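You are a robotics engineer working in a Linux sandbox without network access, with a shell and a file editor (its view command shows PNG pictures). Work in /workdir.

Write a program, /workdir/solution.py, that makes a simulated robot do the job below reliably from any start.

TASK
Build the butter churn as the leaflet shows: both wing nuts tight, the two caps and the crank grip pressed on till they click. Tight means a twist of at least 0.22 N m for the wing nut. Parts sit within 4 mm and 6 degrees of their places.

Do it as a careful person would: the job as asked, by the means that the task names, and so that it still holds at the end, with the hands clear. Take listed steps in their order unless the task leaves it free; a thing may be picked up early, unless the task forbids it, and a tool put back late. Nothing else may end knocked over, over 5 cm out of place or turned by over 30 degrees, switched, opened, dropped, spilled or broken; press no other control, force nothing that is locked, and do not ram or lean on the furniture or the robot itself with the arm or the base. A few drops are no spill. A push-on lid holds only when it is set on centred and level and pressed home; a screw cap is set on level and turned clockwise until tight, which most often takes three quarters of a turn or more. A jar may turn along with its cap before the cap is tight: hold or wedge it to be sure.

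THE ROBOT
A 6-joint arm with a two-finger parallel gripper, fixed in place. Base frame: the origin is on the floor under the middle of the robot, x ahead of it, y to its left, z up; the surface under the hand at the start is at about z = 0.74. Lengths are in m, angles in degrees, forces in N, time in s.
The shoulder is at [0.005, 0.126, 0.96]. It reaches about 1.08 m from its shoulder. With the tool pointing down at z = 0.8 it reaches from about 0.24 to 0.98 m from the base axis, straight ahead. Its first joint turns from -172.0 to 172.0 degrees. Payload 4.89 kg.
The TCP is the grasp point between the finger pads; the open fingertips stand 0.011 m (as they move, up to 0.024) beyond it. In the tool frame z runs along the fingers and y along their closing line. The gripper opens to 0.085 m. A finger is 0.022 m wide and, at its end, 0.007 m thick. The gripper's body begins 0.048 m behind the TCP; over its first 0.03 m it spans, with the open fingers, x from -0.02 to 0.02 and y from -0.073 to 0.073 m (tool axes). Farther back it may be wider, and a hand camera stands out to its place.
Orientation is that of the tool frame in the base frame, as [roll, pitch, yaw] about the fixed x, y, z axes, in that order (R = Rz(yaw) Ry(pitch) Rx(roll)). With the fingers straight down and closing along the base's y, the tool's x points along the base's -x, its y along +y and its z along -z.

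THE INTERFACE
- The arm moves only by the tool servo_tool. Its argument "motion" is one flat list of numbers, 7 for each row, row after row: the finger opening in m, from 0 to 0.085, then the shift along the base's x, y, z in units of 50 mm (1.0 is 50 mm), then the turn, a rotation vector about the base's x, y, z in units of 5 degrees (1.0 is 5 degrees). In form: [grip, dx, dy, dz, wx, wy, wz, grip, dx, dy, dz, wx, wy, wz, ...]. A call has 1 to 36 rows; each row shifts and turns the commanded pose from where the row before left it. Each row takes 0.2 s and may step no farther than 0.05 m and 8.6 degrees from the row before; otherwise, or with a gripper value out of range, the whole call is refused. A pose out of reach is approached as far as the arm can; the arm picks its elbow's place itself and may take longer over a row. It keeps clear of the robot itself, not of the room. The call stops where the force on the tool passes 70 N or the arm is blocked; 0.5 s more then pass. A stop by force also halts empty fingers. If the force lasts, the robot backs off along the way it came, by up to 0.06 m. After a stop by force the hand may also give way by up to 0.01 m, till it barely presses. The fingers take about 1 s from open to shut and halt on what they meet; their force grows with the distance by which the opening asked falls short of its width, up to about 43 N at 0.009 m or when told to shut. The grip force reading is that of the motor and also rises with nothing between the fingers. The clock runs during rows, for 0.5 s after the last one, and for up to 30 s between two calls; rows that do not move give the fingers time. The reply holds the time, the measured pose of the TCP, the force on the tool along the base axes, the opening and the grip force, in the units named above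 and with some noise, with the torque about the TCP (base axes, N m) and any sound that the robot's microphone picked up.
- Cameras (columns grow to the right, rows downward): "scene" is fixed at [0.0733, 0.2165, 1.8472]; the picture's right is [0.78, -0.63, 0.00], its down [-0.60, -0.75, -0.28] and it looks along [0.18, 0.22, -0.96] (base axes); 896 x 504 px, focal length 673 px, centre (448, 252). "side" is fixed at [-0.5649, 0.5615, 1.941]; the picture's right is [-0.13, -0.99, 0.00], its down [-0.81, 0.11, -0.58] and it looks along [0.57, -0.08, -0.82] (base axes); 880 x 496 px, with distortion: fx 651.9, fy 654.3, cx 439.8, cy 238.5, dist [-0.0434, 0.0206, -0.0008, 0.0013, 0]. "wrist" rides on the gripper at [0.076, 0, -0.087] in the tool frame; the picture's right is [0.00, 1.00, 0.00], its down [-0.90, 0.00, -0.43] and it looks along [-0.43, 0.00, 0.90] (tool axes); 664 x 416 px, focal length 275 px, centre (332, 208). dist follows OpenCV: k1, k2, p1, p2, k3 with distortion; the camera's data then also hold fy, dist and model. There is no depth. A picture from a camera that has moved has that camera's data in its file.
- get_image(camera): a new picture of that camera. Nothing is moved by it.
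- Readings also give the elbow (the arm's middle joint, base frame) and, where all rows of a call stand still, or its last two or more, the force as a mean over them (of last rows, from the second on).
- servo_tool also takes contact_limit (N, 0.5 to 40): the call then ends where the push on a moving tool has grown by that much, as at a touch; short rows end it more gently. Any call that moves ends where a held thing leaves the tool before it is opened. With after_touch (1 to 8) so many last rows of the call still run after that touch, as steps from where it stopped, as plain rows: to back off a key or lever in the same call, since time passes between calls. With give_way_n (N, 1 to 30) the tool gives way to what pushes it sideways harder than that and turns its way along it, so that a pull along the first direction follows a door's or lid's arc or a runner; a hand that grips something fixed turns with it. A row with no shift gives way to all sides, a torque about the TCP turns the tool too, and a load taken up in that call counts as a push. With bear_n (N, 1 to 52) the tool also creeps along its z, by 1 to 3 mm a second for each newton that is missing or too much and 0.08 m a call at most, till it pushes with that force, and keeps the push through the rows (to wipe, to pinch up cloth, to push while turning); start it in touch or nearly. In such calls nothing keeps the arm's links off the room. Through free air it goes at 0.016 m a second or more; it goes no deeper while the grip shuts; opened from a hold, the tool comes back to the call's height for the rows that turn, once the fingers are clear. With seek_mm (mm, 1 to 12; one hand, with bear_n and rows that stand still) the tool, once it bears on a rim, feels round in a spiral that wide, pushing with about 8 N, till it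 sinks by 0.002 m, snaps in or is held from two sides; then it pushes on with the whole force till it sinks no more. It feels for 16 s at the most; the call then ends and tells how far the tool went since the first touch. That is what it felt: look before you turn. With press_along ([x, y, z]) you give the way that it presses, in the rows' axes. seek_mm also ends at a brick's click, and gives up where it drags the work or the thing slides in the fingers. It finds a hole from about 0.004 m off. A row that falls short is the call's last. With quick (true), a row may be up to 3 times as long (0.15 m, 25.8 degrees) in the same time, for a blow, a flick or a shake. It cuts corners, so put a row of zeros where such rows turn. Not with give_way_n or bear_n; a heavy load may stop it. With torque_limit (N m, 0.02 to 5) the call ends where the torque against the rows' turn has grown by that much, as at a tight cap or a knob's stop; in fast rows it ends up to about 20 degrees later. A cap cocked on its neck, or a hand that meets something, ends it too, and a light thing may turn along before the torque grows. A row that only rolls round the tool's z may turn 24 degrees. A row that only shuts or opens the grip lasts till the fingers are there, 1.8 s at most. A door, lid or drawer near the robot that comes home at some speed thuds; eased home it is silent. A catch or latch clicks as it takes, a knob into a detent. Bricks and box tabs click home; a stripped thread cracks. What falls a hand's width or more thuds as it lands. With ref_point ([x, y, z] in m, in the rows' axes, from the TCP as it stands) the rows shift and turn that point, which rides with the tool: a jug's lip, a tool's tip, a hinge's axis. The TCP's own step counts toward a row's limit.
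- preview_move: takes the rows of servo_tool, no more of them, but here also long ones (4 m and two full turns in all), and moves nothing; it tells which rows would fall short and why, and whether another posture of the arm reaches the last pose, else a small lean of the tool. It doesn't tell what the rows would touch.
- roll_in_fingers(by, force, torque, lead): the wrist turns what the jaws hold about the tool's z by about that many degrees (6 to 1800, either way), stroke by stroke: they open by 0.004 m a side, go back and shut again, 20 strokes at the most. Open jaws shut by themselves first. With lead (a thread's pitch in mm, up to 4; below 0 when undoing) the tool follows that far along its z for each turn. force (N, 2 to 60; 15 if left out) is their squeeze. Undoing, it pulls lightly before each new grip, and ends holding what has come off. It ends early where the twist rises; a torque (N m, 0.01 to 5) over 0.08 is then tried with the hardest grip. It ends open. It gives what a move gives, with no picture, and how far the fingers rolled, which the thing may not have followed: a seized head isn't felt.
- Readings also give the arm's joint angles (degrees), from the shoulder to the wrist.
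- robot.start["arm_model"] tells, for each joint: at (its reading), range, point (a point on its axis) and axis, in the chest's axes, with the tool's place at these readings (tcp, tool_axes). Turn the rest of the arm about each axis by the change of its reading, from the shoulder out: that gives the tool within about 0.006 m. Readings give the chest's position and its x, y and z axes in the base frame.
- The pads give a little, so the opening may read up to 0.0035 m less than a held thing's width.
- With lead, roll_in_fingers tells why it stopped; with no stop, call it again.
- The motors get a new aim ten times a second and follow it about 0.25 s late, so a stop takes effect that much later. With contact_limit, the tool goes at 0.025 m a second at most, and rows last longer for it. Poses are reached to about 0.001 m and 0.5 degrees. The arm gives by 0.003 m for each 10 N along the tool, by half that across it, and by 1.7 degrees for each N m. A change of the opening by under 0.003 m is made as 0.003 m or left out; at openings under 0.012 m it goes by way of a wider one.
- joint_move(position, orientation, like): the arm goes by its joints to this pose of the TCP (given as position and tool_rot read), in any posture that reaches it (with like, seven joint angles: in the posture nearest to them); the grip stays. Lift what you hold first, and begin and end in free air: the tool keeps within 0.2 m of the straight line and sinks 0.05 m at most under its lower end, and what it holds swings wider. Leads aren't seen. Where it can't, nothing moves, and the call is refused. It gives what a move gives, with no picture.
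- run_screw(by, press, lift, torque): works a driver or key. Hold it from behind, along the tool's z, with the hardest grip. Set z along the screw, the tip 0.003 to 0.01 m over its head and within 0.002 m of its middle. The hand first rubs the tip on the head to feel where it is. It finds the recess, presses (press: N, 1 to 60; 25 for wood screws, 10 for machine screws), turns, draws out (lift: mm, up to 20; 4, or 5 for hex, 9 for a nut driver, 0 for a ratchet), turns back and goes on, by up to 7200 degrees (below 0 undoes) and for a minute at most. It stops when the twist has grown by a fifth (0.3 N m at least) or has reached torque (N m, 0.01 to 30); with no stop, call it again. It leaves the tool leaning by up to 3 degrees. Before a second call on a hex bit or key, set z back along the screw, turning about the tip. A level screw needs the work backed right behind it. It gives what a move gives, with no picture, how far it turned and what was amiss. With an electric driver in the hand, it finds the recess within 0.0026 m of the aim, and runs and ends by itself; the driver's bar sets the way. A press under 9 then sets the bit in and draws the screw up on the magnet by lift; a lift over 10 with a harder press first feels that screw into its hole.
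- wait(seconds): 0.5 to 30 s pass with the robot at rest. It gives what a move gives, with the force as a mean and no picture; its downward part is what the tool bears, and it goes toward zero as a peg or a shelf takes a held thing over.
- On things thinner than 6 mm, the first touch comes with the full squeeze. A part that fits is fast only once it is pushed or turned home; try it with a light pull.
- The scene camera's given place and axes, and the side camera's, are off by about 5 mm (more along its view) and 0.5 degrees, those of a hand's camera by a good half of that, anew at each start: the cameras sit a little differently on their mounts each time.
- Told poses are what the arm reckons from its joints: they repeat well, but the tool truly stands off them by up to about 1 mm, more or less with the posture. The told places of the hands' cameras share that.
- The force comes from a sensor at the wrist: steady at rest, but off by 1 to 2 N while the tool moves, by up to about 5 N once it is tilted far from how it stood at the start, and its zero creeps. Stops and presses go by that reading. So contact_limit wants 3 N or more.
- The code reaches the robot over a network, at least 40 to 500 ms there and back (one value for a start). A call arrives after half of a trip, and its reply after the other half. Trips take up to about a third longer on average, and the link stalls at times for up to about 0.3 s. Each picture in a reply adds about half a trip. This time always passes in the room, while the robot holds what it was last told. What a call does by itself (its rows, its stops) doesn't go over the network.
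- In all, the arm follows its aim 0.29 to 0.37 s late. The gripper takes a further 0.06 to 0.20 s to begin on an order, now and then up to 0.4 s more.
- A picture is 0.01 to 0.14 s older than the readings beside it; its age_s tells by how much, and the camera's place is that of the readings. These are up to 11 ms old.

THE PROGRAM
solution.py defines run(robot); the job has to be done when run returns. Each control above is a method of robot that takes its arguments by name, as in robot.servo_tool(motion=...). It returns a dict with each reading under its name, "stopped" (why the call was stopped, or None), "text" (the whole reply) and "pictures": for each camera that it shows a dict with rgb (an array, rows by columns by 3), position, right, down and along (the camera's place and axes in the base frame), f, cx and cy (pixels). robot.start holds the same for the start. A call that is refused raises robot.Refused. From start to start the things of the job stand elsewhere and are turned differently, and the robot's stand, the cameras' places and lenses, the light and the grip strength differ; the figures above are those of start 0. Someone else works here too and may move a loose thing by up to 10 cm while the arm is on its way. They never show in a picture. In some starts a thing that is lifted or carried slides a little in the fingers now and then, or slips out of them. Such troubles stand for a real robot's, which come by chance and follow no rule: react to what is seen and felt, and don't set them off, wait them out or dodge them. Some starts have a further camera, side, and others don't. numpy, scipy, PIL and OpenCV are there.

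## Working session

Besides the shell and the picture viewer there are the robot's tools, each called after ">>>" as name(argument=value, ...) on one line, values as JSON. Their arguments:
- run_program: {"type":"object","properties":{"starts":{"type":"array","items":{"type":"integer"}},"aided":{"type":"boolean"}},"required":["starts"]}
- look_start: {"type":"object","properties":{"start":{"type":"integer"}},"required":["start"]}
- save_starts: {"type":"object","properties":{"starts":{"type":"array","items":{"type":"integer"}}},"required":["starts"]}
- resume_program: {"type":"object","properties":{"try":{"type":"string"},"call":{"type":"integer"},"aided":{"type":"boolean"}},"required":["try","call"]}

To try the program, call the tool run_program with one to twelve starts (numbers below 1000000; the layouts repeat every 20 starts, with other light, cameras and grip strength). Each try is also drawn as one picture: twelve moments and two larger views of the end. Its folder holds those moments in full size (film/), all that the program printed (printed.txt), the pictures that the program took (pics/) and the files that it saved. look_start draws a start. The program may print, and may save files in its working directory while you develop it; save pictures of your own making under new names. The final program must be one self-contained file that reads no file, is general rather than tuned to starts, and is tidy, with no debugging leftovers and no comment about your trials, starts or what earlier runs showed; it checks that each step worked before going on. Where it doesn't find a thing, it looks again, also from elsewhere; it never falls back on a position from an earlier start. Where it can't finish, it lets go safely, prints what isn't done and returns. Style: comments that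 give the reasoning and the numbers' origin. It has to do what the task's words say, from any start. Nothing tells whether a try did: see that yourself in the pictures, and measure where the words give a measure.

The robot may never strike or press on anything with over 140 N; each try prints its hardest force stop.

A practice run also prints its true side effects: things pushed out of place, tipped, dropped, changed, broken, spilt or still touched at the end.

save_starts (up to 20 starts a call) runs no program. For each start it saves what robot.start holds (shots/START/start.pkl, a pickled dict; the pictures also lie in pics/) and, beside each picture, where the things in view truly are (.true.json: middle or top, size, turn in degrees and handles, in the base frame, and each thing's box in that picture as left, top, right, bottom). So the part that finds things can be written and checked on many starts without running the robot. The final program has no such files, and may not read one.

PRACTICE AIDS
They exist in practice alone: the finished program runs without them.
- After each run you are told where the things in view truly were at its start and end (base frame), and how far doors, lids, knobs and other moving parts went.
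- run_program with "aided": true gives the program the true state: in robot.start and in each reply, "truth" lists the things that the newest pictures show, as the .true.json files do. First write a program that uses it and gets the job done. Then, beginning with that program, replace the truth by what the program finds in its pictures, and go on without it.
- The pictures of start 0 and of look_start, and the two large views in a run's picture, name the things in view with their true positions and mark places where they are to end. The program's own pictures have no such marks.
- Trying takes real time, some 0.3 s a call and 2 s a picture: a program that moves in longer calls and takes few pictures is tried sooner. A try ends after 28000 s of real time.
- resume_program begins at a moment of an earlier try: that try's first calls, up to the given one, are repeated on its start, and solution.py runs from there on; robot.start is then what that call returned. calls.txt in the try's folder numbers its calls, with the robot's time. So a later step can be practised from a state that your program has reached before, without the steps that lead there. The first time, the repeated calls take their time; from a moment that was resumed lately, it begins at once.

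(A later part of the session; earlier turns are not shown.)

>>> run_program(starts=[1,3,4,5,6,8,9,10,11,12,13,14])

```text
start 1: the program ran to its end; ended at 1294 s after 516 calls; force stops 0; side effects: none; picture: runs/024_start1/film.png
truly, at the start (base frame, m): churn stand middle [0.343, 0.44, 0.83], turned -44.0 degrees; rubber seat middle [0.248, 0.658, 0.754], turned -42.0 degrees; churn pot middle [0.133, 0.757, 0.796], turned -42.0 degrees; square shaft middle [0.136, 0.483, 0.83], turned -42.0 degrees; wooden dasher middle [0.084, 0.544, 0.754], turned -42.0 degrees; wooden dasher middle [0.172, 0.581, 0.754], turned -42.0 degrees; wooden spacer middle [0.41, 0.19, 0.754], turned -40.0 degrees; splash lid middle [0.023, 0.641, 0.754], turned -42.0 degrees; churn bridge middle [0.74, 0.284, 0.776], turned 59.0 degrees; flanged bush middle [0.452, 0.24, 0.75], turned -40.0 degrees; small gear middle [0.464, 0.145, 0.756], turned -40.0 degrees; thrust washer middle [0.506, 0.195, 0.754], turned -40.0 degrees; crank wheel middle [0.577, 0.07, 0.761], turned -40.0 degrees; wing nut middle [0.504, 0.294, 0.753], turned 30.0 degrees; wing nut middle [0.558, 0.262, 0.753], turned 30.0 degrees; shaft cap middle [0.559, 0.17, 0.751], turned -40.0 degrees
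truly, at the end (base frame, m): churn stand middle [0.343, 0.44, 0.83], turned -44.0 degrees; rubber seat middle [0.343, 0.44, 0.766], turned -143.0 degrees; churn pot middle [0.343, 0.44, 0.821], turned -128.0 degrees; square shaft middle [0.343, 0.44, 0.859], turned -134.0 degrees; wooden dasher middle [0.343, 0.44, 0.845], turned -51.0 degrees; wooden dasher middle [0.343, 0.441, 0.805], turned -43.0 degrees; wooden spacer middle [0.343, 0.44, 0.825], turned -21.0 degrees; splash lid middle [0.343, 0.441, 0.878], turned -86.0 degrees; churn bridge middle [0.325, 0.422, 0.921], turned -44.0 degrees; flanged bush middle [0.343, 0.44, 0.906], turned -24.0 degrees; small gear middle [0.343, 0.44, 0.924], turned -45.0 degrees; thrust washer middle [0.307, 0.403, 0.91], turned -10.0 degrees; crank wheel middle [0.307, 0.403, 0.929], turned -45.0 degrees; wing nut middle [0.404, 0.381, 0.917], turned 124.0 degrees; wing nut middle [0.281, 0.499, 0.917], turned 116.0 degrees; shaft cap middle [0.343, 0.44, 0.944], turned -9.0 degrees
The churn is built.

start 3: the program ran to its end; ended at 1322 s after 527 calls; force stops 0; side effects: none; picture: runs/024_start3/film.png
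truly, at the start (base frame, m): churn stand middle [0.474, 0.486, 0.83], turned -49.0 degrees; rubber seat middle [0.397, 0.726, 0.754], turned -43.0 degrees; churn pot middle [0.254, 0.824, 0.796], turned 136.0 degrees; square shaft middle [0.281, 0.553, 0.83], turned -43.0 degrees; wooden dasher middle [0.23, 0.616, 0.754], turned -43.0 degrees; wooden dasher middle [0.319, 0.651, 0.754], turned -43.0 degrees; wooden spacer middle [0.557, 0.317, 0.754], turned -52.0 degrees; splash lid middle [0.171, 0.713, 0.754], turned -43.0 degrees; churn bridge middle [0.855, 0.362, 0.777], turned 142.0 degrees; flanged bush middle [0.609, 0.357, 0.75], turned -52.0 degrees; small gear middle [0.6, 0.262, 0.756], turned -52.0 degrees; thrust washer middle [0.652, 0.302, 0.754], turned -52.0 degrees; crank wheel middle [0.695, 0.164, 0.761], turned -52.0 degrees; wing nut middle [0.671, 0.399, 0.753], turned 18.0 degrees; wing nut middle [0.717, 0.356, 0.753], turned 18.0 degrees; shaft cap middle [0.698, 0.266, 0.751], turned -52.0 degrees
truly, at the end (base frame, m): churn stand middle [0.474, 0.486, 0.83], turned -49.0 degrees; rubber seat middle [0.473, 0.485, 0.766], turned -149.0 degrees; churn pot middle [0.473, 0.485, 0.821], turned 65.0 degrees; square shaft middle [0.474, 0.486, 0.86], turned -139.0 degrees; wooden dasher middle [0.474, 0.486, 0.845], turned -50.0 degrees; wooden dasher middle [0.474, 0.485, 0.805], turned -49.0 degrees; wooden spacer middle [0.475, 0.485, 0.825], turned -43.0 degrees; splash lid middle [0.474, 0.485, 0.878], turned -78.0 degrees; churn bridge middle [0.455, 0.47, 0.921], turned -49.0 degrees; flanged bush middle [0.475, 0.487, 0.906], turned -41.0 degrees; small gear middle [0.475, 0.487, 0.924], turned -49.0 degrees; thrust washer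 middle [0.435, 0.452, 0.91], turned -30.0 degrees; crank wheel middle [0.435, 0.452, 0.929], turned -48.0 degrees; wing nut middle [0.529, 0.422, 0.917], turned 116.0 degrees; wing nut middle [0.418, 0.55, 0.917], turned 119.0 degrees; shaft cap middle [0.475, 0.486, 0.944], turned -24.0 degrees
The bridge: a move was cut short (stopped in row 7: the held thing left the tool; the commanded pose is now the measured one).
The churn is built.

start 4: the program ran to its end; ended at 1181 s after 502 calls; force stops 0; side effects: none; picture: runs/024_start4/film.png
truly, at the start (base frame, m): churn stand middle [0.457, 0.466, 0.83], turned -49.0 degrees; rubber seat middle [0.373, 0.73, 0.754], turned -37.0 degrees; churn pot middle [0.249, 0.818, 0.796], turned -37.0 degrees; square shaft middle [0.277, 0.546, 0.83], turned -37.0 degrees; wooden dasher middle [0.219, 0.602, 0.754], turned -37.0 degrees; wooden dasher middle [0.304, 0.647, 0.754], turned -37.0 degrees; wooden spacer middle [0.548, 0.235, 0.754], turned -45.0 degrees; splash lid middle [0.15, 0.693, 0.754], turned -37.0 degrees; churn bridge middle [0.779, 0.303, 0.777], turned -45.0 degrees; flanged bush middle [0.594, 0.281, 0.75], turned -45.0 degrees; small gear middle [0.598, 0.186, 0.756], turned -45.0 degrees; thrust washer middle [0.644, 0.232, 0.754], turned -45.0 degrees; crank wheel middle [0.703, 0.101, 0.761], turned -45.0 degrees; wing nut middle [0.651, 0.331, 0.753], turned 25.0 degrees; wing nut middle [0.702, 0.294, 0.753], turned 25.0 degrees; shaft cap middle [0.695, 0.202, 0.751], turned -45.0 degrees
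truly, at the end (base frame, m): churn stand middle [0.457, 0.465, 0.83], turned -49.0 degrees; rubber seat middle [0.457, 0.465, 0.766], turned -143.0 degrees; churn pot middle [0.456, 0.465, 0.821], turned -112.0 degrees; square shaft middle [0.457, 0.466, 0.86], turned -140.0 degrees; wooden dasher middle [0.457, 0.466, 0.845], turned -50.0 degrees; wooden dasher middle [0.457, 0.465, 0.805], turned -50.0 degrees; wooden spacer middle [0.457, 0.466, 0.825], turned 1.0 degrees; splash lid middle [0.457, 0.465, 0.878], turned -71.0 degrees; churn bridge middle [0.438, 0.449, 0.921], turned -49.0 degrees; flanged bush middle [0.457, 0.466, 0.906], turned -34.0 degrees; small gear middle [0.457, 0.467, 0.924], turned -50.0 degrees; thrust washer middle [0.417, 0.431, 0.91], turned -20.0 degrees; crank wheel middle [0.417, 0.431, 0.929], turned -48.0 degrees; wing nut middle [0.513, 0.401, 0.917], turned 118.0 degrees; wing nut middle [0.401, 0.529, 0.917], turned 110.0 degrees; shaft cap middle [0.457, 0.467, 0.944], turned -21.0 degrees
The churn is built.

start 5: the program ran to its end; ended at 545 s after 266 calls; force stops 0; side effects: none; picture: runs/024_start5/film.png
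truly, at the start (base frame, m): churn stand middle [0.439, 0.519, 0.83], turned -29.0 degrees; rubber seat middle [0.332, 0.738, 0.754], turned -42.0 degrees; churn pot middle [0.215, 0.866, 0.796], turned -43.0 degrees; square shaft middle [0.22, 0.563, 0.83], turned -42.0 degrees; wooden dasher middle [0.167, 0.624, 0.754], turned -42.0 degrees; wooden dasher middle [0.255, 0.662, 0.754], turned -42.0 degrees; wooden spacer middle [0.49, 0.279, 0.754], turned -52.0 degrees; splash lid middle [0.106, 0.721, 0.754], turned -42.0 degrees; churn bridge middle [0.8, 0.362, 0.773], turned 144.0 degrees; flanged bush middle [0.541, 0.319, 0.75], turned -52.0 degrees; small gear middle [0.533, 0.224, 0.756], turned -52.0 degrees; thrust washer middle [0.585, 0.264, 0.754], turned -52.0 degrees; crank wheel middle [0.628, 0.127, 0.761], turned -52.0 degrees; wing nut middle [0.604, 0.362, 0.753], turned 18.0 degrees; wing nut middle [0.65, 0.319, 0.753], turned 18.0 degrees; shaft cap middle [0.632, 0.229, 0.751], turned -52.0 degrees
truly, at the end (base frame, m): churn stand middle [0.439, 0.519, 0.83], turned -29.0 degrees; rubber seat middle [0.439, 0.518, 0.766], turned -127.0 degrees; churn pot middle [0.439, 0.519, 0.821], turned -112.0 degrees; square shaft middle [0.439, 0.518, 0.859], turned -119.0 degrees; wooden dasher middle [0.439, 0.518, 0.845], turned -29.0 degrees; wooden dasher middle [0.439, 0.518, 0.805], turned -29.0 degrees; wooden spacer middle [0.44, 0.518, 0.825], turned -27.0 degrees; splash lid middle [0.439, 0.519, 0.878], turned -56.0 degrees; churn bridge middle [0.427, 0.496, 0.921], turned -29.0 degrees; flanged bush middle [0.541, 0.319, 0.75], turned -52.0 degrees; small gear middle [0.533, 0.224, 0.756], turned -52.0 degrees; thrust washer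 middle [0.595, 0.25, 0.746], turned -32.0 degrees; crank wheel middle [0.628, 0.127, 0.761], turned -52.0 degrees; wing nut middle [0.604, 0.362, 0.753], turned 18.0 degrees; wing nut middle [0.65, 0.319, 0.753], turned 18.0 degrees; shaft cap middle [0.632, 0.229, 0.751], turned -52.0 degrees
The thrust washer: the fingers have missed it.
The thrust washer: the fingers have missed it.
The thrust washer: the fingers met something on their way down.
The thrust washer: the fingers met something on their way down.
The thrust washer: the fingers met something on their way down.
Given up: the fingers met something on their way down. Not built in: thrust washer, flanged bush, wing nut, wing nut, small gear, crank wheel, black cap, yellow cap, crank grip.

start 6: the program ran to its end; ended at 1273 s after 511 calls; force stops 0; side effects: none; picture: runs/024_start6/film.png
truly, at the start (base frame, m): churn stand middle [0.448, 0.403, 0.83], turned -49.0 degrees; rubber seat middle [0.356, 0.617, 0.754], turned -45.0 degrees; churn pot middle [0.258, 0.728, 0.796], turned -9.0 degrees; square shaft middle [0.235, 0.448, 0.83], turned -45.0 degrees; wooden dasher middle [0.186, 0.511, 0.754], turned -45.0 degrees; wooden dasher middle [0.276, 0.544, 0.754], turned -45.0 degrees; wooden spacer middle [0.546, 0.161, 0.754], turned -39.0 degrees; splash lid middle [0.129, 0.61, 0.754], turned -45.0 degrees; churn bridge middle [0.769, 0.251, 0.777], turned -39.0 degrees; flanged bush middle [0.587, 0.211, 0.75], turned -39.0 degrees; small gear middle [0.6, 0.116, 0.756], turned -39.0 degrees; thrust washer middle [0.641, 0.167, 0.754], turned -39.0 degrees; crank wheel middle [0.714, 0.042, 0.761], turned -39.0 degrees; wing nut middle [0.639, 0.266, 0.753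], turned 31.0 degrees; wing nut middle [0.693, 0.234, 0.753], turned 31.0 degrees; shaft cap middle [0.695, 0.142, 0.751], turned -39.0 degrees
truly, at the end (base frame, m): churn stand middle [0.448, 0.403, 0.83], turned -49.0 degrees; rubber seat middle [0.448, 0.403, 0.766], turned -151.0 degrees; churn pot middle [0.448, 0.402, 0.821], turned -84.0 degrees; square shaft middle [0.448, 0.403, 0.86], turned -140.0 degrees; wooden dasher middle [0.448, 0.403, 0.845], turned -50.0 degrees; wooden dasher middle [0.448, 0.402, 0.805], turned -50.0 degrees; wooden spacer middle [0.448, 0.402, 0.825], turned -35.0 degrees; splash lid middle [0.448, 0.402, 0.878], turned -79.0 degrees; churn bridge middle [0.428, 0.386, 0.921], turned -50.0 degrees; flanged bush middle [0.448, 0.403, 0.906], turned -9.0 degrees; small gear middle [0.447, 0.404, 0.924], turned -50.0 degrees; thrust washer middle [0.407, 0.369, 0.91], turned -15.0 degrees; crank wheel middle [0.408, 0.369, 0.929], turned -47.0 degrees; wing nut middle [0.503, 0.338, 0.917], turned 108.0 degrees; wing nut middle [0.393, 0.467, 0.917], turned 117.0 degrees; shaft cap middle [0.448, 0.404, 0.944], turned -15.0 degrees
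The churn is built.

start 8: the program ran to its end; ended at 1600 s after 428 calls; force stops 0; side effects: none; picture: runs/024_start8/film.png
truly, at the start (base frame, m): churn stand middle [0.278, 0.528, 0.83], turned -50.0 degrees; rubber seat middle [0.214, 0.759, 0.754], turned -45.0 degrees; churn pot middle [0.095, 0.878, 0.796], turned 180.0 degrees; square shaft middle [0.094, 0.589, 0.83], turned -45.0 degrees; wooden dasher middle [0.045, 0.653, 0.754], turned -45.0 degrees; wooden dasher middle [0.134, 0.686, 0.754], turned -45.0 degrees; wooden spacer middle [0.395, 0.275, 0.754], turned -38.0 degrees; splash lid middle [-0.012, 0.752, 0.754], turned -45.0 degrees; churn bridge middle [0.657, 0.428, 0.777], turned 122.0 degrees; flanged bush middle [0.434, 0.326, 0.75], turned -38.0 degrees; small gear middle [0.45, 0.232, 0.756], turned -38.0 degrees; thrust washer middle [0.49, 0.284, 0.754], turned -38.0 degrees; crank wheel middle [0.566, 0.161, 0.761], turned -38.0 degrees; wing nut middle [0.484, 0.383, 0.753], turned 32.0 degrees; wing nut middle [0.539, 0.353, 0.753], turned 32.0 degrees; shaft cap middle [0.544, 0.261, 0.751], turned -38.0 degrees
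truly, at the end (base frame, m): churn stand middle [0.278, 0.528, 0.83], turned -50.0 degrees; rubber seat middle [0.277, 0.529, 0.766], turned -166.0 degrees; churn pot middle [0.278, 0.528, 0.821], turned 90.0 degrees; square shaft middle [0.278, 0.528, 0.859], turned -141.0 degrees; wooden dasher middle [0.278, 0.528, 0.845], turned -52.0 degrees; wooden dasher middle [0.278, 0.528, 0.805], turned -48.0 degrees; wooden spacer middle [0.278, 0.528, 0.825], turned -28.0 degrees; splash lid middle [0.278, 0.529, 0.878], turned -95.0 degrees; churn bridge middle [0.657, 0.428, 0.777], turned 122.0 degrees; flanged bush middle [0.434, 0.326, 0.75], turned -38.0 degrees; small gear middle [0.45, 0.232, 0.756], turned -38.0 degrees; thrust washer middle [0.49, 0.284, 0.754], turned -38.0 degrees; crank wheel middle [0.566, 0.161, 0.761], turned -38.0 degrees; wing nut middle [0.484, 0.383, 0.753], turned 32.0 degrees; wing nut middle [0.539, 0.353, 0.753], turned 32.0 degrees; shaft cap middle [0.544, 0.261, 0.751], turned -38.0 degrees
The bridge: the stand is nowhere to be seen.
The bridge: the stand is nowhere to be seen.
The bridge: the stand is nowhere to be seen.
The bridge: the stand is nowhere to be seen.
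The bridge: the stand is nowhere to be seen.
Given up: the stand is nowhere to be seen. Not built in: bridge, thrust washer, flanged bush, wing nut, wing nut, small gear, crank wheel, black cap, yellow cap, crank grip.

start 9: the program ran to its end; ended at 1148 s after 516 calls; force stops 0; side effects: none; picture: runs/024_start9/film.png
truly, at the start (base frame, m): churn stand middle [0.445, 0.439, 0.83], turned -38.0 degrees; rubber seat middle [0.35, 0.701, 0.754], turned -41.0 degrees; churn pot middle [0.237, 0.789, 0.796], turned -56.0 degrees; square shaft middle [0.242, 0.523, 0.83], turned -41.0 degrees; wooden dasher middle [0.188, 0.583, 0.754], turned -41.0 degrees; wooden dasher middle [0.276, 0.623, 0.754], turned -41.0 degrees; wooden spacer middle [0.499, 0.234, 0.754], turned -45.0 degrees; splash lid middle [0.125, 0.678, 0.754], turned -41.0 degrees; churn bridge middle [0.791, 0.292, 0.777], turned -39.0 degrees; flanged bush middle [0.545, 0.28, 0.75], turned -45.0 degrees; small gear middle [0.548, 0.185, 0.756], turned -45.0 degrees; thrust washer middle [0.594, 0.231, 0.754], turned -45.0 degrees; crank wheel middle [0.654, 0.1, 0.761], turned -45.0 degrees; wing nut middle [0.602, 0.33, 0.753], turned 25.0 degrees; wing nut middle [0.652, 0.293, 0.753], turned 25.0 degrees; shaft cap middle [0.645, 0.201, 0.751], turned -45.0 degrees
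truly, at the end (base frame, m): churn stand middle [0.445, 0.439, 0.83], turned -38.0 degrees; rubber seat middle [0.445, 0.439, 0.766], turned -134.0 degrees; churn pot middle [0.445, 0.439, 0.821], turned -119.0 degrees; wooden dasher middle [0.446, 0.439, 0.845], turned -44.0 degrees; wooden spacer middle [0.446, 0.439, 0.825], turned -4.0 degrees; splash lid middle [0.446, 0.439, 0.878], turned -60.0 degrees; churn bridge middle [0.431, 0.42, 0.921], turned -38.0 degrees; flanged bush middle [0.446, 0.439, 0.906], turned -22.0 degrees; small gear middle [0.446, 0.439, 0.924], turned -42.0 degrees; thrust washer middle [0.414, 0.399, 0.91], turned -10.0 degrees; crank wheel middle [0.414, 0.399, 0.929], turned -37.0 degrees; wing nut middle [0.512, 0.387, 0.917], turned 118.0 degrees; wing nut middle [0.378, 0.491, 0.917], turned 120.0 degrees; shaft cap middle [0.446, 0.439, 0.944], turned -9.0 degrees; axle cap middle [0.414, 0.398, 0.944], turned 7.0 degrees; crank grip middle [0.398, 0.378, 0.945], turned -12.0 degrees
The churn is built.

start 10: the program ran to its end; ended at 1144 s after 505 calls; force stops 0; side effects: none; picture: runs/024_start10/film.png
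truly, at the start (base frame, m): churn stand middle [0.407, 0.358, 0.83], turned -35.0 degrees; rubber seat middle [0.32, 0.582, 0.754], turned -45.0 degrees; churn pot middle [0.209, 0.686, 0.796], turned -45.0 degrees; square shaft middle [0.2, 0.412, 0.83], turned -45.0 degrees; wooden dasher middle [0.151, 0.476, 0.754], turned -45.0 degrees; wooden dasher middle [0.24, 0.509, 0.754], turned -45.0 degrees; wooden spacer middle [0.489, 0.112, 0.754], turned -40.0 degrees; splash lid middle [0.094, 0.575, 0.754], turned -45.0 degrees; churn bridge middle [0.781, 0.21, 0.777], turned 142.0 degrees; flanged bush middle [0.531, 0.161, 0.75], turned -40.0 degrees; small gear middle [0.543, 0.066, 0.756], turned -40.0 degrees; thrust washer middle [0.585, 0.116, 0.754], turned -40.0 degrees; crank wheel middle [0.655, -0.01, 0.761], turned -40.0 degrees; wing nut middle [0.584, 0.215, 0.753], turned 30.0 degrees; wing nut middle [0.637, 0.183, 0.753], turned 30.0 degrees; shaft cap middle [0.638, 0.09, 0.751], turned -40.0 degrees
truly, at the end (base frame, m): churn stand middle [0.407, 0.358, 0.83], turned -35.0 degrees; rubber seat middle [0.406, 0.358, 0.766], turned -136.0 degrees; churn pot middle [0.406, 0.357, 0.821], turned -105.0 degrees; square shaft middle [0.407, 0.357, 0.859], turned -125.0 degrees; wooden dasher middle [0.408, 0.357, 0.845], turned -35.0 degrees; wooden dasher middle [0.407, 0.357, 0.805], turned -35.0 degrees; wooden spacer middle [0.407, 0.357, 0.825], turned -39.0 degrees; splash lid middle [0.407, 0.357, 0.878], turned -57.0 degrees; churn bridge middle [0.393, 0.337, 0.921], turned -35.0 degrees; flanged bush middle [0.408, 0.357, 0.906], turned 4.0 degrees; small gear middle [0.408, 0.358, 0.924], turned -36.0 degrees; thrust washer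 middle [0.378, 0.315, 0.91], turned -1.0 degrees; crank wheel middle [0.378, 0.315, 0.929], turned -33.0 degrees; wing nut middle [0.337, 0.407, 0.917], turned 133.0 degrees; wing nut middle [0.476, 0.309, 0.917], turned 132.0 degrees; shaft cap middle [0.408, 0.357, 0.944], turned 0.0 degrees
The churn is built.

start 11: the program ran to its end; ended at 1891 s after 640 calls; force stops 0; side effects: none; picture: runs/024_start11/film.png
truly, at the start (base frame, m): churn stand middle [0.457, 0.49, 0.83], turned -41.0 degrees; rubber seat middle [0.375, 0.728, 0.754], turned -40.0 degrees; churn pot middle [0.256, 0.823, 0.796], turned -40.0 degrees; square shaft middle [0.269, 0.549, 0.83], turned -40.0 degrees; wooden dasher middle [0.215, 0.609, 0.754], turned -40.0 degrees; wooden dasher middle [0.301, 0.649, 0.754], turned -40.0 degrees; wooden spacer middle [0.486, 0.245, 0.754], turned -47.0 degrees; splash lid middle [0.15, 0.703, 0.754], turned -40.0 degrees; churn bridge middle [0.807, 0.338, 0.774], turned 177.0 degrees; flanged bush middle [0.534, 0.29, 0.75], turned -47.0 degrees; small gear middle [0.534, 0.194, 0.756], turned -47.0 degrees; thrust washer middle [0.582, 0.239, 0.754], turned -47.0 degrees; crank wheel middle [0.638, 0.106, 0.761], turned -47.0 degrees; wing nut middle [0.592, 0.338, 0.753], turned 23.0 degrees; wing nut middle [0.642, 0.299, 0.753], turned 23.0 degrees; shaft cap middle [0.632, 0.208, 0.751], turned -47.0 degrees
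truly, at the end (base frame, m): churn stand middle [0.451, 0.486, 0.83], turned -48.0 degrees; rubber seat middle [0.451, 0.486, 0.766], turned -145.0 degrees; churn pot middle [0.45, 0.485, 0.821], turned -118.0 degrees; square shaft middle [0.451, 0.486, 0.86], turned -144.0 degrees; wooden dasher middle [0.45, 0.486, 0.845], turned -55.0 degrees; wooden dasher middle [0.45, 0.485, 0.805], turned -54.0 degrees; wooden spacer middle [0.451, 0.485, 0.825], turned -3.0 degrees; splash lid middle [0.451, 0.485, 0.878], turned -79.0 degrees; churn bridge middle [0.432, 0.47, 0.921], turned -48.0 degrees; flanged bush middle [0.451, 0.487, 0.906], turned -34.0 degrees; small gear middle [0.533, 0.194, 0.756], turned -47.0 degrees; thrust washer middle [0.324, 0.407, 0.742], turned -9.0 degrees; crank wheel middle [0.638, 0.106, 0.761], turned -47.0 degrees; wing nut middle [0.394, 0.549, 0.917], turned 116.0 degrees; wing nut middle [0.507, 0.422, 0.917], turned 101.0 degrees; shaft cap middle [0.632, 0.208, 0.751], turned -47.0 degrees
The small gear: the stand is nowhere to be seen.
The small gear: the stand is nowhere to be seen.
The small gear: the stand is nowhere to be seen.
The small gear: the stand is nowhere to be seen.
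The small gear: it won't go onto its seat.
Given up: it won't go onto its seat. Not built in: small gear, crank wheel, black cap, yellow cap, crank grip.

start 12: the program ran to its end; ended at 1710 s after 559 calls; force stops 0; side effects: none; picture: runs/024_start12/film.png
truly, at the start (base frame, m): churn stand middle [0.35, 0.504, 0.83], turned -60.0 degrees; rubber seat middle [0.241, 0.71, 0.754], turned -45.0 degrees; churn pot middle [0.13, 0.814, 0.796], turned -45.0 degrees; square shaft middle [0.121, 0.541, 0.83], turned -45.0 degrees; wooden dasher middle [0.071, 0.604, 0.754], turned -45.0 degrees; wooden dasher middle [0.161, 0.638, 0.754], turned -45.0 degrees; wooden spacer middle [0.423, 0.236, 0.754], turned -38.0 degrees; splash lid middle [0.015, 0.703, 0.754], turned -45.0 degrees; churn bridge middle [0.752, 0.334, 0.777], turned 36.0 degrees; flanged bush middle [0.463, 0.287, 0.75], turned -38.0 degrees; small gear middle [0.478, 0.193, 0.756], turned -38.0 degrees; thrust washer middle [0.518, 0.244, 0.754], turned -38.0 degrees; crank wheel middle [0.593, 0.121, 0.761], turned -38.0 degrees; wing nut middle [0.514, 0.343, 0.753], turned 32.0 degrees; wing nut middle [0.569, 0.312, 0.753], turned 32.0 degrees; shaft cap middle [0.572, 0.22, 0.751], turned -38.0 degrees
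truly, at the end (base frame, m): churn stand middle [0.353, 0.508, 0.83], turned -64.0 degrees; rubber seat middle [0.352, 0.508, 0.766], turned -165.0 degrees; churn pot middle [0.352, 0.508, 0.821], turned -150.0 degrees; square shaft middle [0.353, 0.508, 0.859], turned -158.0 degrees; wooden dasher middle [0.353, 0.509, 0.845], turned -68.0 degrees; wooden dasher middle [0.352, 0.508, 0.805], turned -62.0 degrees; wooden spacer middle [0.353, 0.509, 0.825], turned -47.0 degrees; splash lid middle [0.353, 0.508, 0.878], turned -108.0 degrees; churn bridge middle [0.33, 0.498, 0.921], turned -64.0 degrees; flanged bush middle [0.353, 0.509, 0.907], turned -44.0 degrees; small gear middle [0.478, 0.193, 0.756], turned -38.0 degrees; thrust washer middle [0.306, 0.486, 0.91], turned -41.0 degrees; crank wheel middle [0.593, 0.121, 0.761], turned -38.0 degrees; wing nut middle [0.39, 0.431, 0.917], turned 95.0 degrees; wing nut middle [0.565, 0.312, 0.753], turned 31.0 degrees; shaft cap middle [0.572, 0.22, 0.751], turned -38.0 degrees
The wing nut: the stand is nowhere to be seen.
The wing nut: the stand is nowhere to be seen.
The wing nut: the stand is nowhere to be seen.
The wing nut: the stand is nowhere to be seen.
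The wing nut: the stand is nowhere to be seen.
Given up: the stand is nowhere to be seen. Not built in: wing nut, small gear, crank wheel, black cap, yellow cap, crank grip.

start 13: the program ran to its end; ended at 1064 s after 512 calls; force stops 0; side effects: none; picture: runs/024_start13/film.png
truly, at the start (base frame, m): churn stand middle [0.414, 0.512, 0.83], turned -45.0 degrees; rubber seat middle [0.285, 0.688, 0.754], turned -45.0 degrees; churn pot middle [0.158, 0.79, 0.796], turned 47.0 degrees; square shaft middle [0.165, 0.518, 0.83], turned -45.0 degrees; wooden dasher middle [0.115, 0.582, 0.754], turned -45.0 degrees; wooden dasher middle [0.205, 0.615, 0.754], turned -45.0 degrees; wooden spacer middle [0.455, 0.224, 0.754], turned -40.0 degrees; splash lid middle [0.059, 0.681, 0.754], turned -45.0 degrees; churn bridge middle [0.769, 0.277, 0.777], turned -24.0 degrees; flanged bush middle [0.497, 0.274, 0.75], turned -40.0 degrees; small gear middle [0.509, 0.179, 0.756], turned -40.0 degrees; thrust washer middle [0.551, 0.228, 0.754], turned -40.0 degrees; crank wheel middle [0.621, 0.103, 0.761], turned -40.0 degrees; wing nut middle [0.549, 0.328, 0.753], turned 30.0 degrees; wing nut middle [0.603, 0.295, 0.753], turned 30.0 degrees; shaft cap middle [0.604, 0.203, 0.751], turned -40.0 degrees
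truly, at the end (base frame, m): churn stand middle [0.413, 0.511, 0.83], turned -45.0 degrees; rubber seat middle [0.414, 0.511, 0.766], turned -146.0 degrees; churn pot middle [0.413, 0.511, 0.821], turned -38.0 degrees; square shaft middle [0.414, 0.511, 0.859], turned -141.0 degrees; wooden dasher middle [0.414, 0.511, 0.845], turned -51.0 degrees; wooden dasher middle [0.414, 0.511, 0.805], turned -51.0 degrees; wooden spacer middle [0.413, 0.511, 0.825], turned -12.0 degrees; splash lid middle [0.413, 0.511, 0.878], turned -91.0 degrees; churn bridge middle [0.396, 0.494, 0.921], turned -46.0 degrees; flanged bush middle [0.415, 0.511, 0.906], turned -25.0 degrees; small gear middle [0.415, 0.51, 0.924], turned -50.0 degrees; thrust washer middle [0.377, 0.475, 0.91], turned -24.0 degrees; crank wheel middle [0.377, 0.475, 0.929], turned -45.0 degrees; wing nut middle [0.473, 0.451, 0.917], turned 112.0 degrees; wing nut middle [0.354, 0.572, 0.917], turned 119.0 degrees; shaft cap middle [0.415, 0.511, 0.944], turned -12.0 degrees
The churn is built.

start 14: the program ran to its end; ended at 1070 s after 513 calls; force stops 0; side effects: none; picture: runs/024_start14/film.png
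truly, at the start (base frame, m): churn stand middle [0.374, 0.592, 0.83], turned -49.0 degrees; rubber seat middle [0.244, 0.806, 0.754], turned -40.0 degrees; churn pot middle [0.125, 0.901, 0.796], turned -40.0 degrees; square shaft middle [0.139, 0.627, 0.83], turned -40.0 degrees; wooden dasher middle [0.084, 0.686, 0.754], turned -40.0 degrees; wooden dasher middle [0.171, 0.727, 0.754], turned -40.0 degrees; wooden spacer middle [0.404, 0.357, 0.754], turned -44.0 degrees; splash lid middle [0.019, 0.78, 0.754], turned -40.0 degrees; churn bridge middle [0.635, 0.428, 0.777], turned -44.0 degrees; flanged bush middle [0.45, 0.404, 0.75], turned -44.0 degrees; small gear middle [0.454, 0.308, 0.756], turned -44.0 degrees; thrust washer middle [0.5, 0.355, 0.754], turned -44.0 degrees; crank wheel middle [0.561, 0.225, 0.761], turned -44.0 degrees; wing nut middle [0.506, 0.454, 0.753], turned 26.0 degrees; wing nut middle [0.557, 0.418, 0.753], turned 26.0 degrees; shaft cap middle [0.551, 0.326, 0.751], turned -44.0 degrees
truly, at the end (base frame, m): churn stand middle [0.374, 0.592, 0.83], turned -49.0 degrees; rubber seat middle [0.373, 0.592, 0.766], turned -145.0 degrees; churn pot middle [0.373, 0.592, 0.821], turned -130.0 degrees; square shaft middle [0.374, 0.592, 0.859], turned -139.0 degrees; wooden dasher middle [0.374, 0.592, 0.805], turned -49.0 degrees; wooden dasher middle [0.374, 0.592, 0.845], turned -49.0 degrees; wooden spacer middle [0.374, 0.592, 0.825], turned -45.0 degrees; splash lid middle [0.373, 0.592, 0.878], turned -89.0 degrees; churn bridge middle [0.355, 0.576, 0.921], turned -49.0 degrees; flanged bush middle [0.373, 0.592, 0.906], turned -49.0 degrees; small gear middle [0.373, 0.592, 0.924], turned -49.0 degrees; thrust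 washer middle [0.334, 0.558, 0.91], turned -32.0 degrees; crank wheel middle [0.335, 0.558, 0.929], turned -49.0 degrees; wing nut middle [0.318, 0.656, 0.917], turned 113.0 degrees; wing nut middle [0.43, 0.528, 0.917], turned 113.0 degrees; shaft cap middle [0.374, 0.592, 0.944], turned -32.0 degrees
The churn is built.
```

View /workdir/runs/024_start9/film.png

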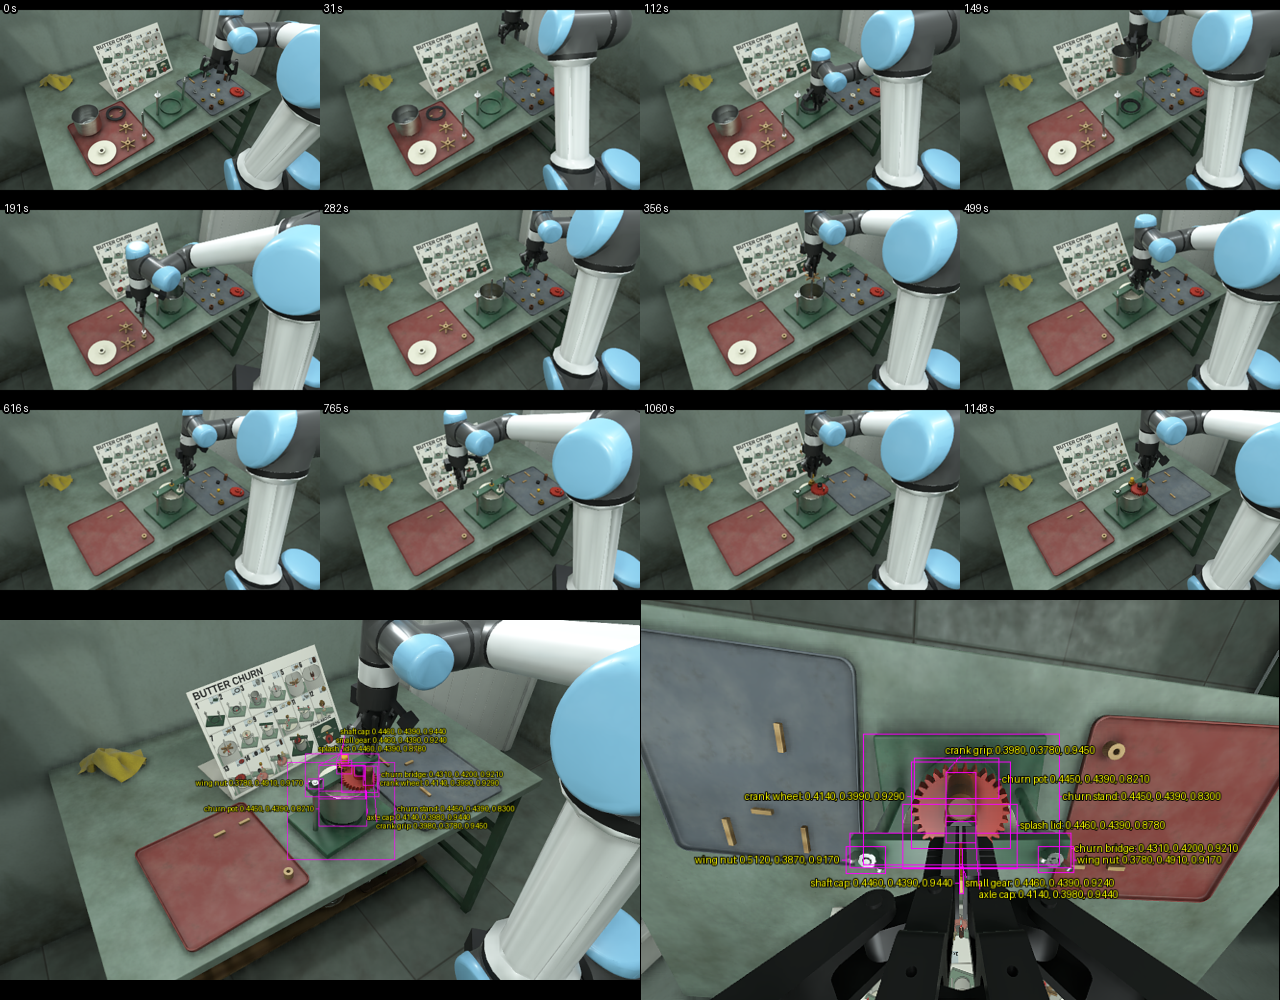

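```bash
cd /workdir/runs; for s in 5; do echo "--- $s"; awk '/^== 8 /{f=1} f' 024_start$s/log.txt | cut -c1-220 | head -60; done
```

```text
--- 5
== 8 call 208 real 805 sim clock: 447.5 clicks 0
##### thrust washer
  96 find thrust washer v[70] 0.79 [584.26 264.66 752.07  -0.    -0.    -0.  ] d [-0.44  0.13 -0.18 -0.   -0.   -0.  ]
  97 pick thrust washer v[71] 0.76 [585.07 264.73 751.3   -0.    -0.    -0.  ] d [ 0.8   0.06 -0.77  0.   -0.   -0.  ]
  98 pick thrust washer v[70, 71] 0.72 [584.36 264.57 752.33  -0.    -0.    -0.  ] d [ 0.09 -0.09  0.25 -0.   -0.   -0.  ]
   #216 servo {'contact_limit': 6} [584.4 264.5 777.3] yaw 30.1 F [-0.3, 0.4, 0.1] T [-0.04, -0.05, 0.0] w 42.4 0.1 
   short pick 0.6 [ 0.04 -0.07]
   #217 servo {} [584.2 264.2 778.2] yaw 30.1 F [-0.59, -0.06, 2.08] T [-0.03, -0.03, 0.0] w 16.4 0.0 ['stopped in row 1: the held thing left the tool; the commanded pose is now the measured one']
!! The thrust washer: the fingers have missed it.
  99 find thrust washer v[72] 0.49 [595.38 253.   752.23   0.    -0.    -0.  ] d [ 11.02 -11.57  -0.1    0.     0.     0.  ]
  100 find thrust washer v[73] 0.61 [595.62 252.51 752.04   0.     0.    -0.  ] d [ 0.24 -0.49 -0.19  0.    0.    0.  ]
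  101 pick thrust washer v[74] 0.41 [595.19 253.02 748.93   0.     0.     0.  ] d [-0.44  0.51 -3.11  0.    0.    0.  ]
  102 pick thrust washer v[73, 74] 0.51 [595.43 252.81 748.42   0.    -0.    -0.  ] d [-0.2   0.31 -3.62  0.   -0.   -0.  ]
   #229 servo {'contact_limit': 6} [595.9 252.8 773.9] yaw 0.1 F [-0.1, 0.0, 0.9] T [0.0, -0.05, 0.02] w 42.4 0.0 ['stopped in row 6: TOUCH']
   short pick 1.1 [ 0.47 -0.01]
!! The thrust washer: the fingers have missed it.
  103 find thrust washer v[75] 0.41 [595.25 250.8  748.22   0.    -0.    -0.  ] d [-0.17 -2.01 -0.2   0.   -0.   -0.  ]
  104 pick thrust washer v[76] 0.67 [595.32 250.6  743.95   0.    -0.    -0.  ] d [ 0.07 -0.2  -4.27  0.   -0.   -0.  ]
  105 pick thrust washer v[75, 76] 0.71 [595.29 250.7  743.91   0.    -0.    -0.  ] d [ 0.04 -0.1  -4.32  0.   -0.   -0.  ]
   #244 servo {'contact_limit': 6} [595.2 250.5 773.7] yaw 14.8 F [-0.3, 0.3, 0.9] T [-0.06, -0.04, 0.02] w 42.4 0.0 ['stopped in row 5: TOUCH']
   short pick 5.5 [-0.09 -0.2 ]
!! The thrust washer: the fingers met something on their way down.
  106 find thrust washer v[77] 0.83 [595.16 250.47 743.78   0.    -0.    -0.  ] d [-0.13 -0.23 -0.13 -0.    0.   -0.  ]
  107 pick thrust washer v[78] 0.66 [595.67 249.97 743.04   0.    -0.    -0.  ] d [ 0.51 -0.5  -0.74  0.   -0.   -0.  ]
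  108 pick thrust washer v[77, 78] 0.74 [595.16 250.38 743.86   0.    -0.    -0.  ] d [-0.   -0.1   0.08  0.    0.   -0.  ]
   #254 servo {'contact_limit': 6} [595.2 250.7 773.9] yaw -29.8 F [-0.5, 0.0, 0.7] T [0.0, 0.0, 0.01] w 42.4 0.1 ['stopped in row 5: TOUCH']
   short pick 5.7 [0.04 0.32]
!! The thrust washer: the fingers met something on their way down.
  109 find thrust washer v[79] 0.90 [595.08 250.74 743.77   0.    -0.    -0.  ] d [-0.08  0.36 -0.09 -0.   -0.   -0.  ]
  110 pick thrust washer v[80] 0.75 [594.64 251.09 742.92   0.    -0.    -0.  ] d [-0.44  0.35 -0.85  0.   -0.    0.  ]
  111 pick thrust washer v[79, 80] 0.81 [594.94 250.72 743.54   0.    -0.    -0.  ] d [-0.14 -0.02 -0.23  0.    0.    0.  ]
   #263 servo {'contact_limit': 6} [595.2 250.4 773.9] yaw 104.8 F [-0.1, 0.5, 0.4] T [-0.04, -0.03, 0.03] w 42.4 0.1 ['stopped in row 4: TOUCH']
   short pick 6.0 [ 0.26 -0.32]
!! The thrust washer: the fingers met something on their way down.
!! Given up: the fingers met something on their way down. Not built in: thrust washer, flanged bush, wing nut, wing nut, small gear, crank wheel, black cap, yellow cap, crank grip.
== end call 266 real 974 sim clock: 545.2 clicks 0
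```

```bash
cd /workdir && cat dev/show.py; python3 dev/show.py 024_start5 96,97,99,101,103,104,106,107 380
```

```text
"""show.py RUN a-b|a,b,c [size] : crops of logged fits;  show.py RUN v1,v2 : whole views"""
from lib import *
SH={s.name:s for s in [STAND,*KIT]}
run=glob.glob(f'/workdir/runs/{sys.argv[1]}*')[0]; V,C,mount=pickle.load(open(run+'/views.pkl','rb'))
view=lambda n:View(V[n][0],V[n][1],mount,V[n][2])
if __name__=='__main__':
    ims=[]; size=int(sys.argv[3]) if len(sys.argv)>3 else 260
    for a in sys.argv[2].split(','):
        if a[0]=='v': ims.append(lab(V[int(a[1:])][0]['rgb'],a)); continue
        for i in range(int(a.split('-')[0]),min(int(a.split('-')[-1])+1,len(C))):
            n,name,pose,oth,share,_=C[i]; ims.append(crop(view(n),[(SH[name],pose,[Thing(SH[k],p) for k,p in oth])],size,text=f'{i} {share:.2f}'))
    sheet(ims,max(1,min(len(ims),1330//max(i.shape[1] for i in ims))),'/workdir/dev/v.png')
```

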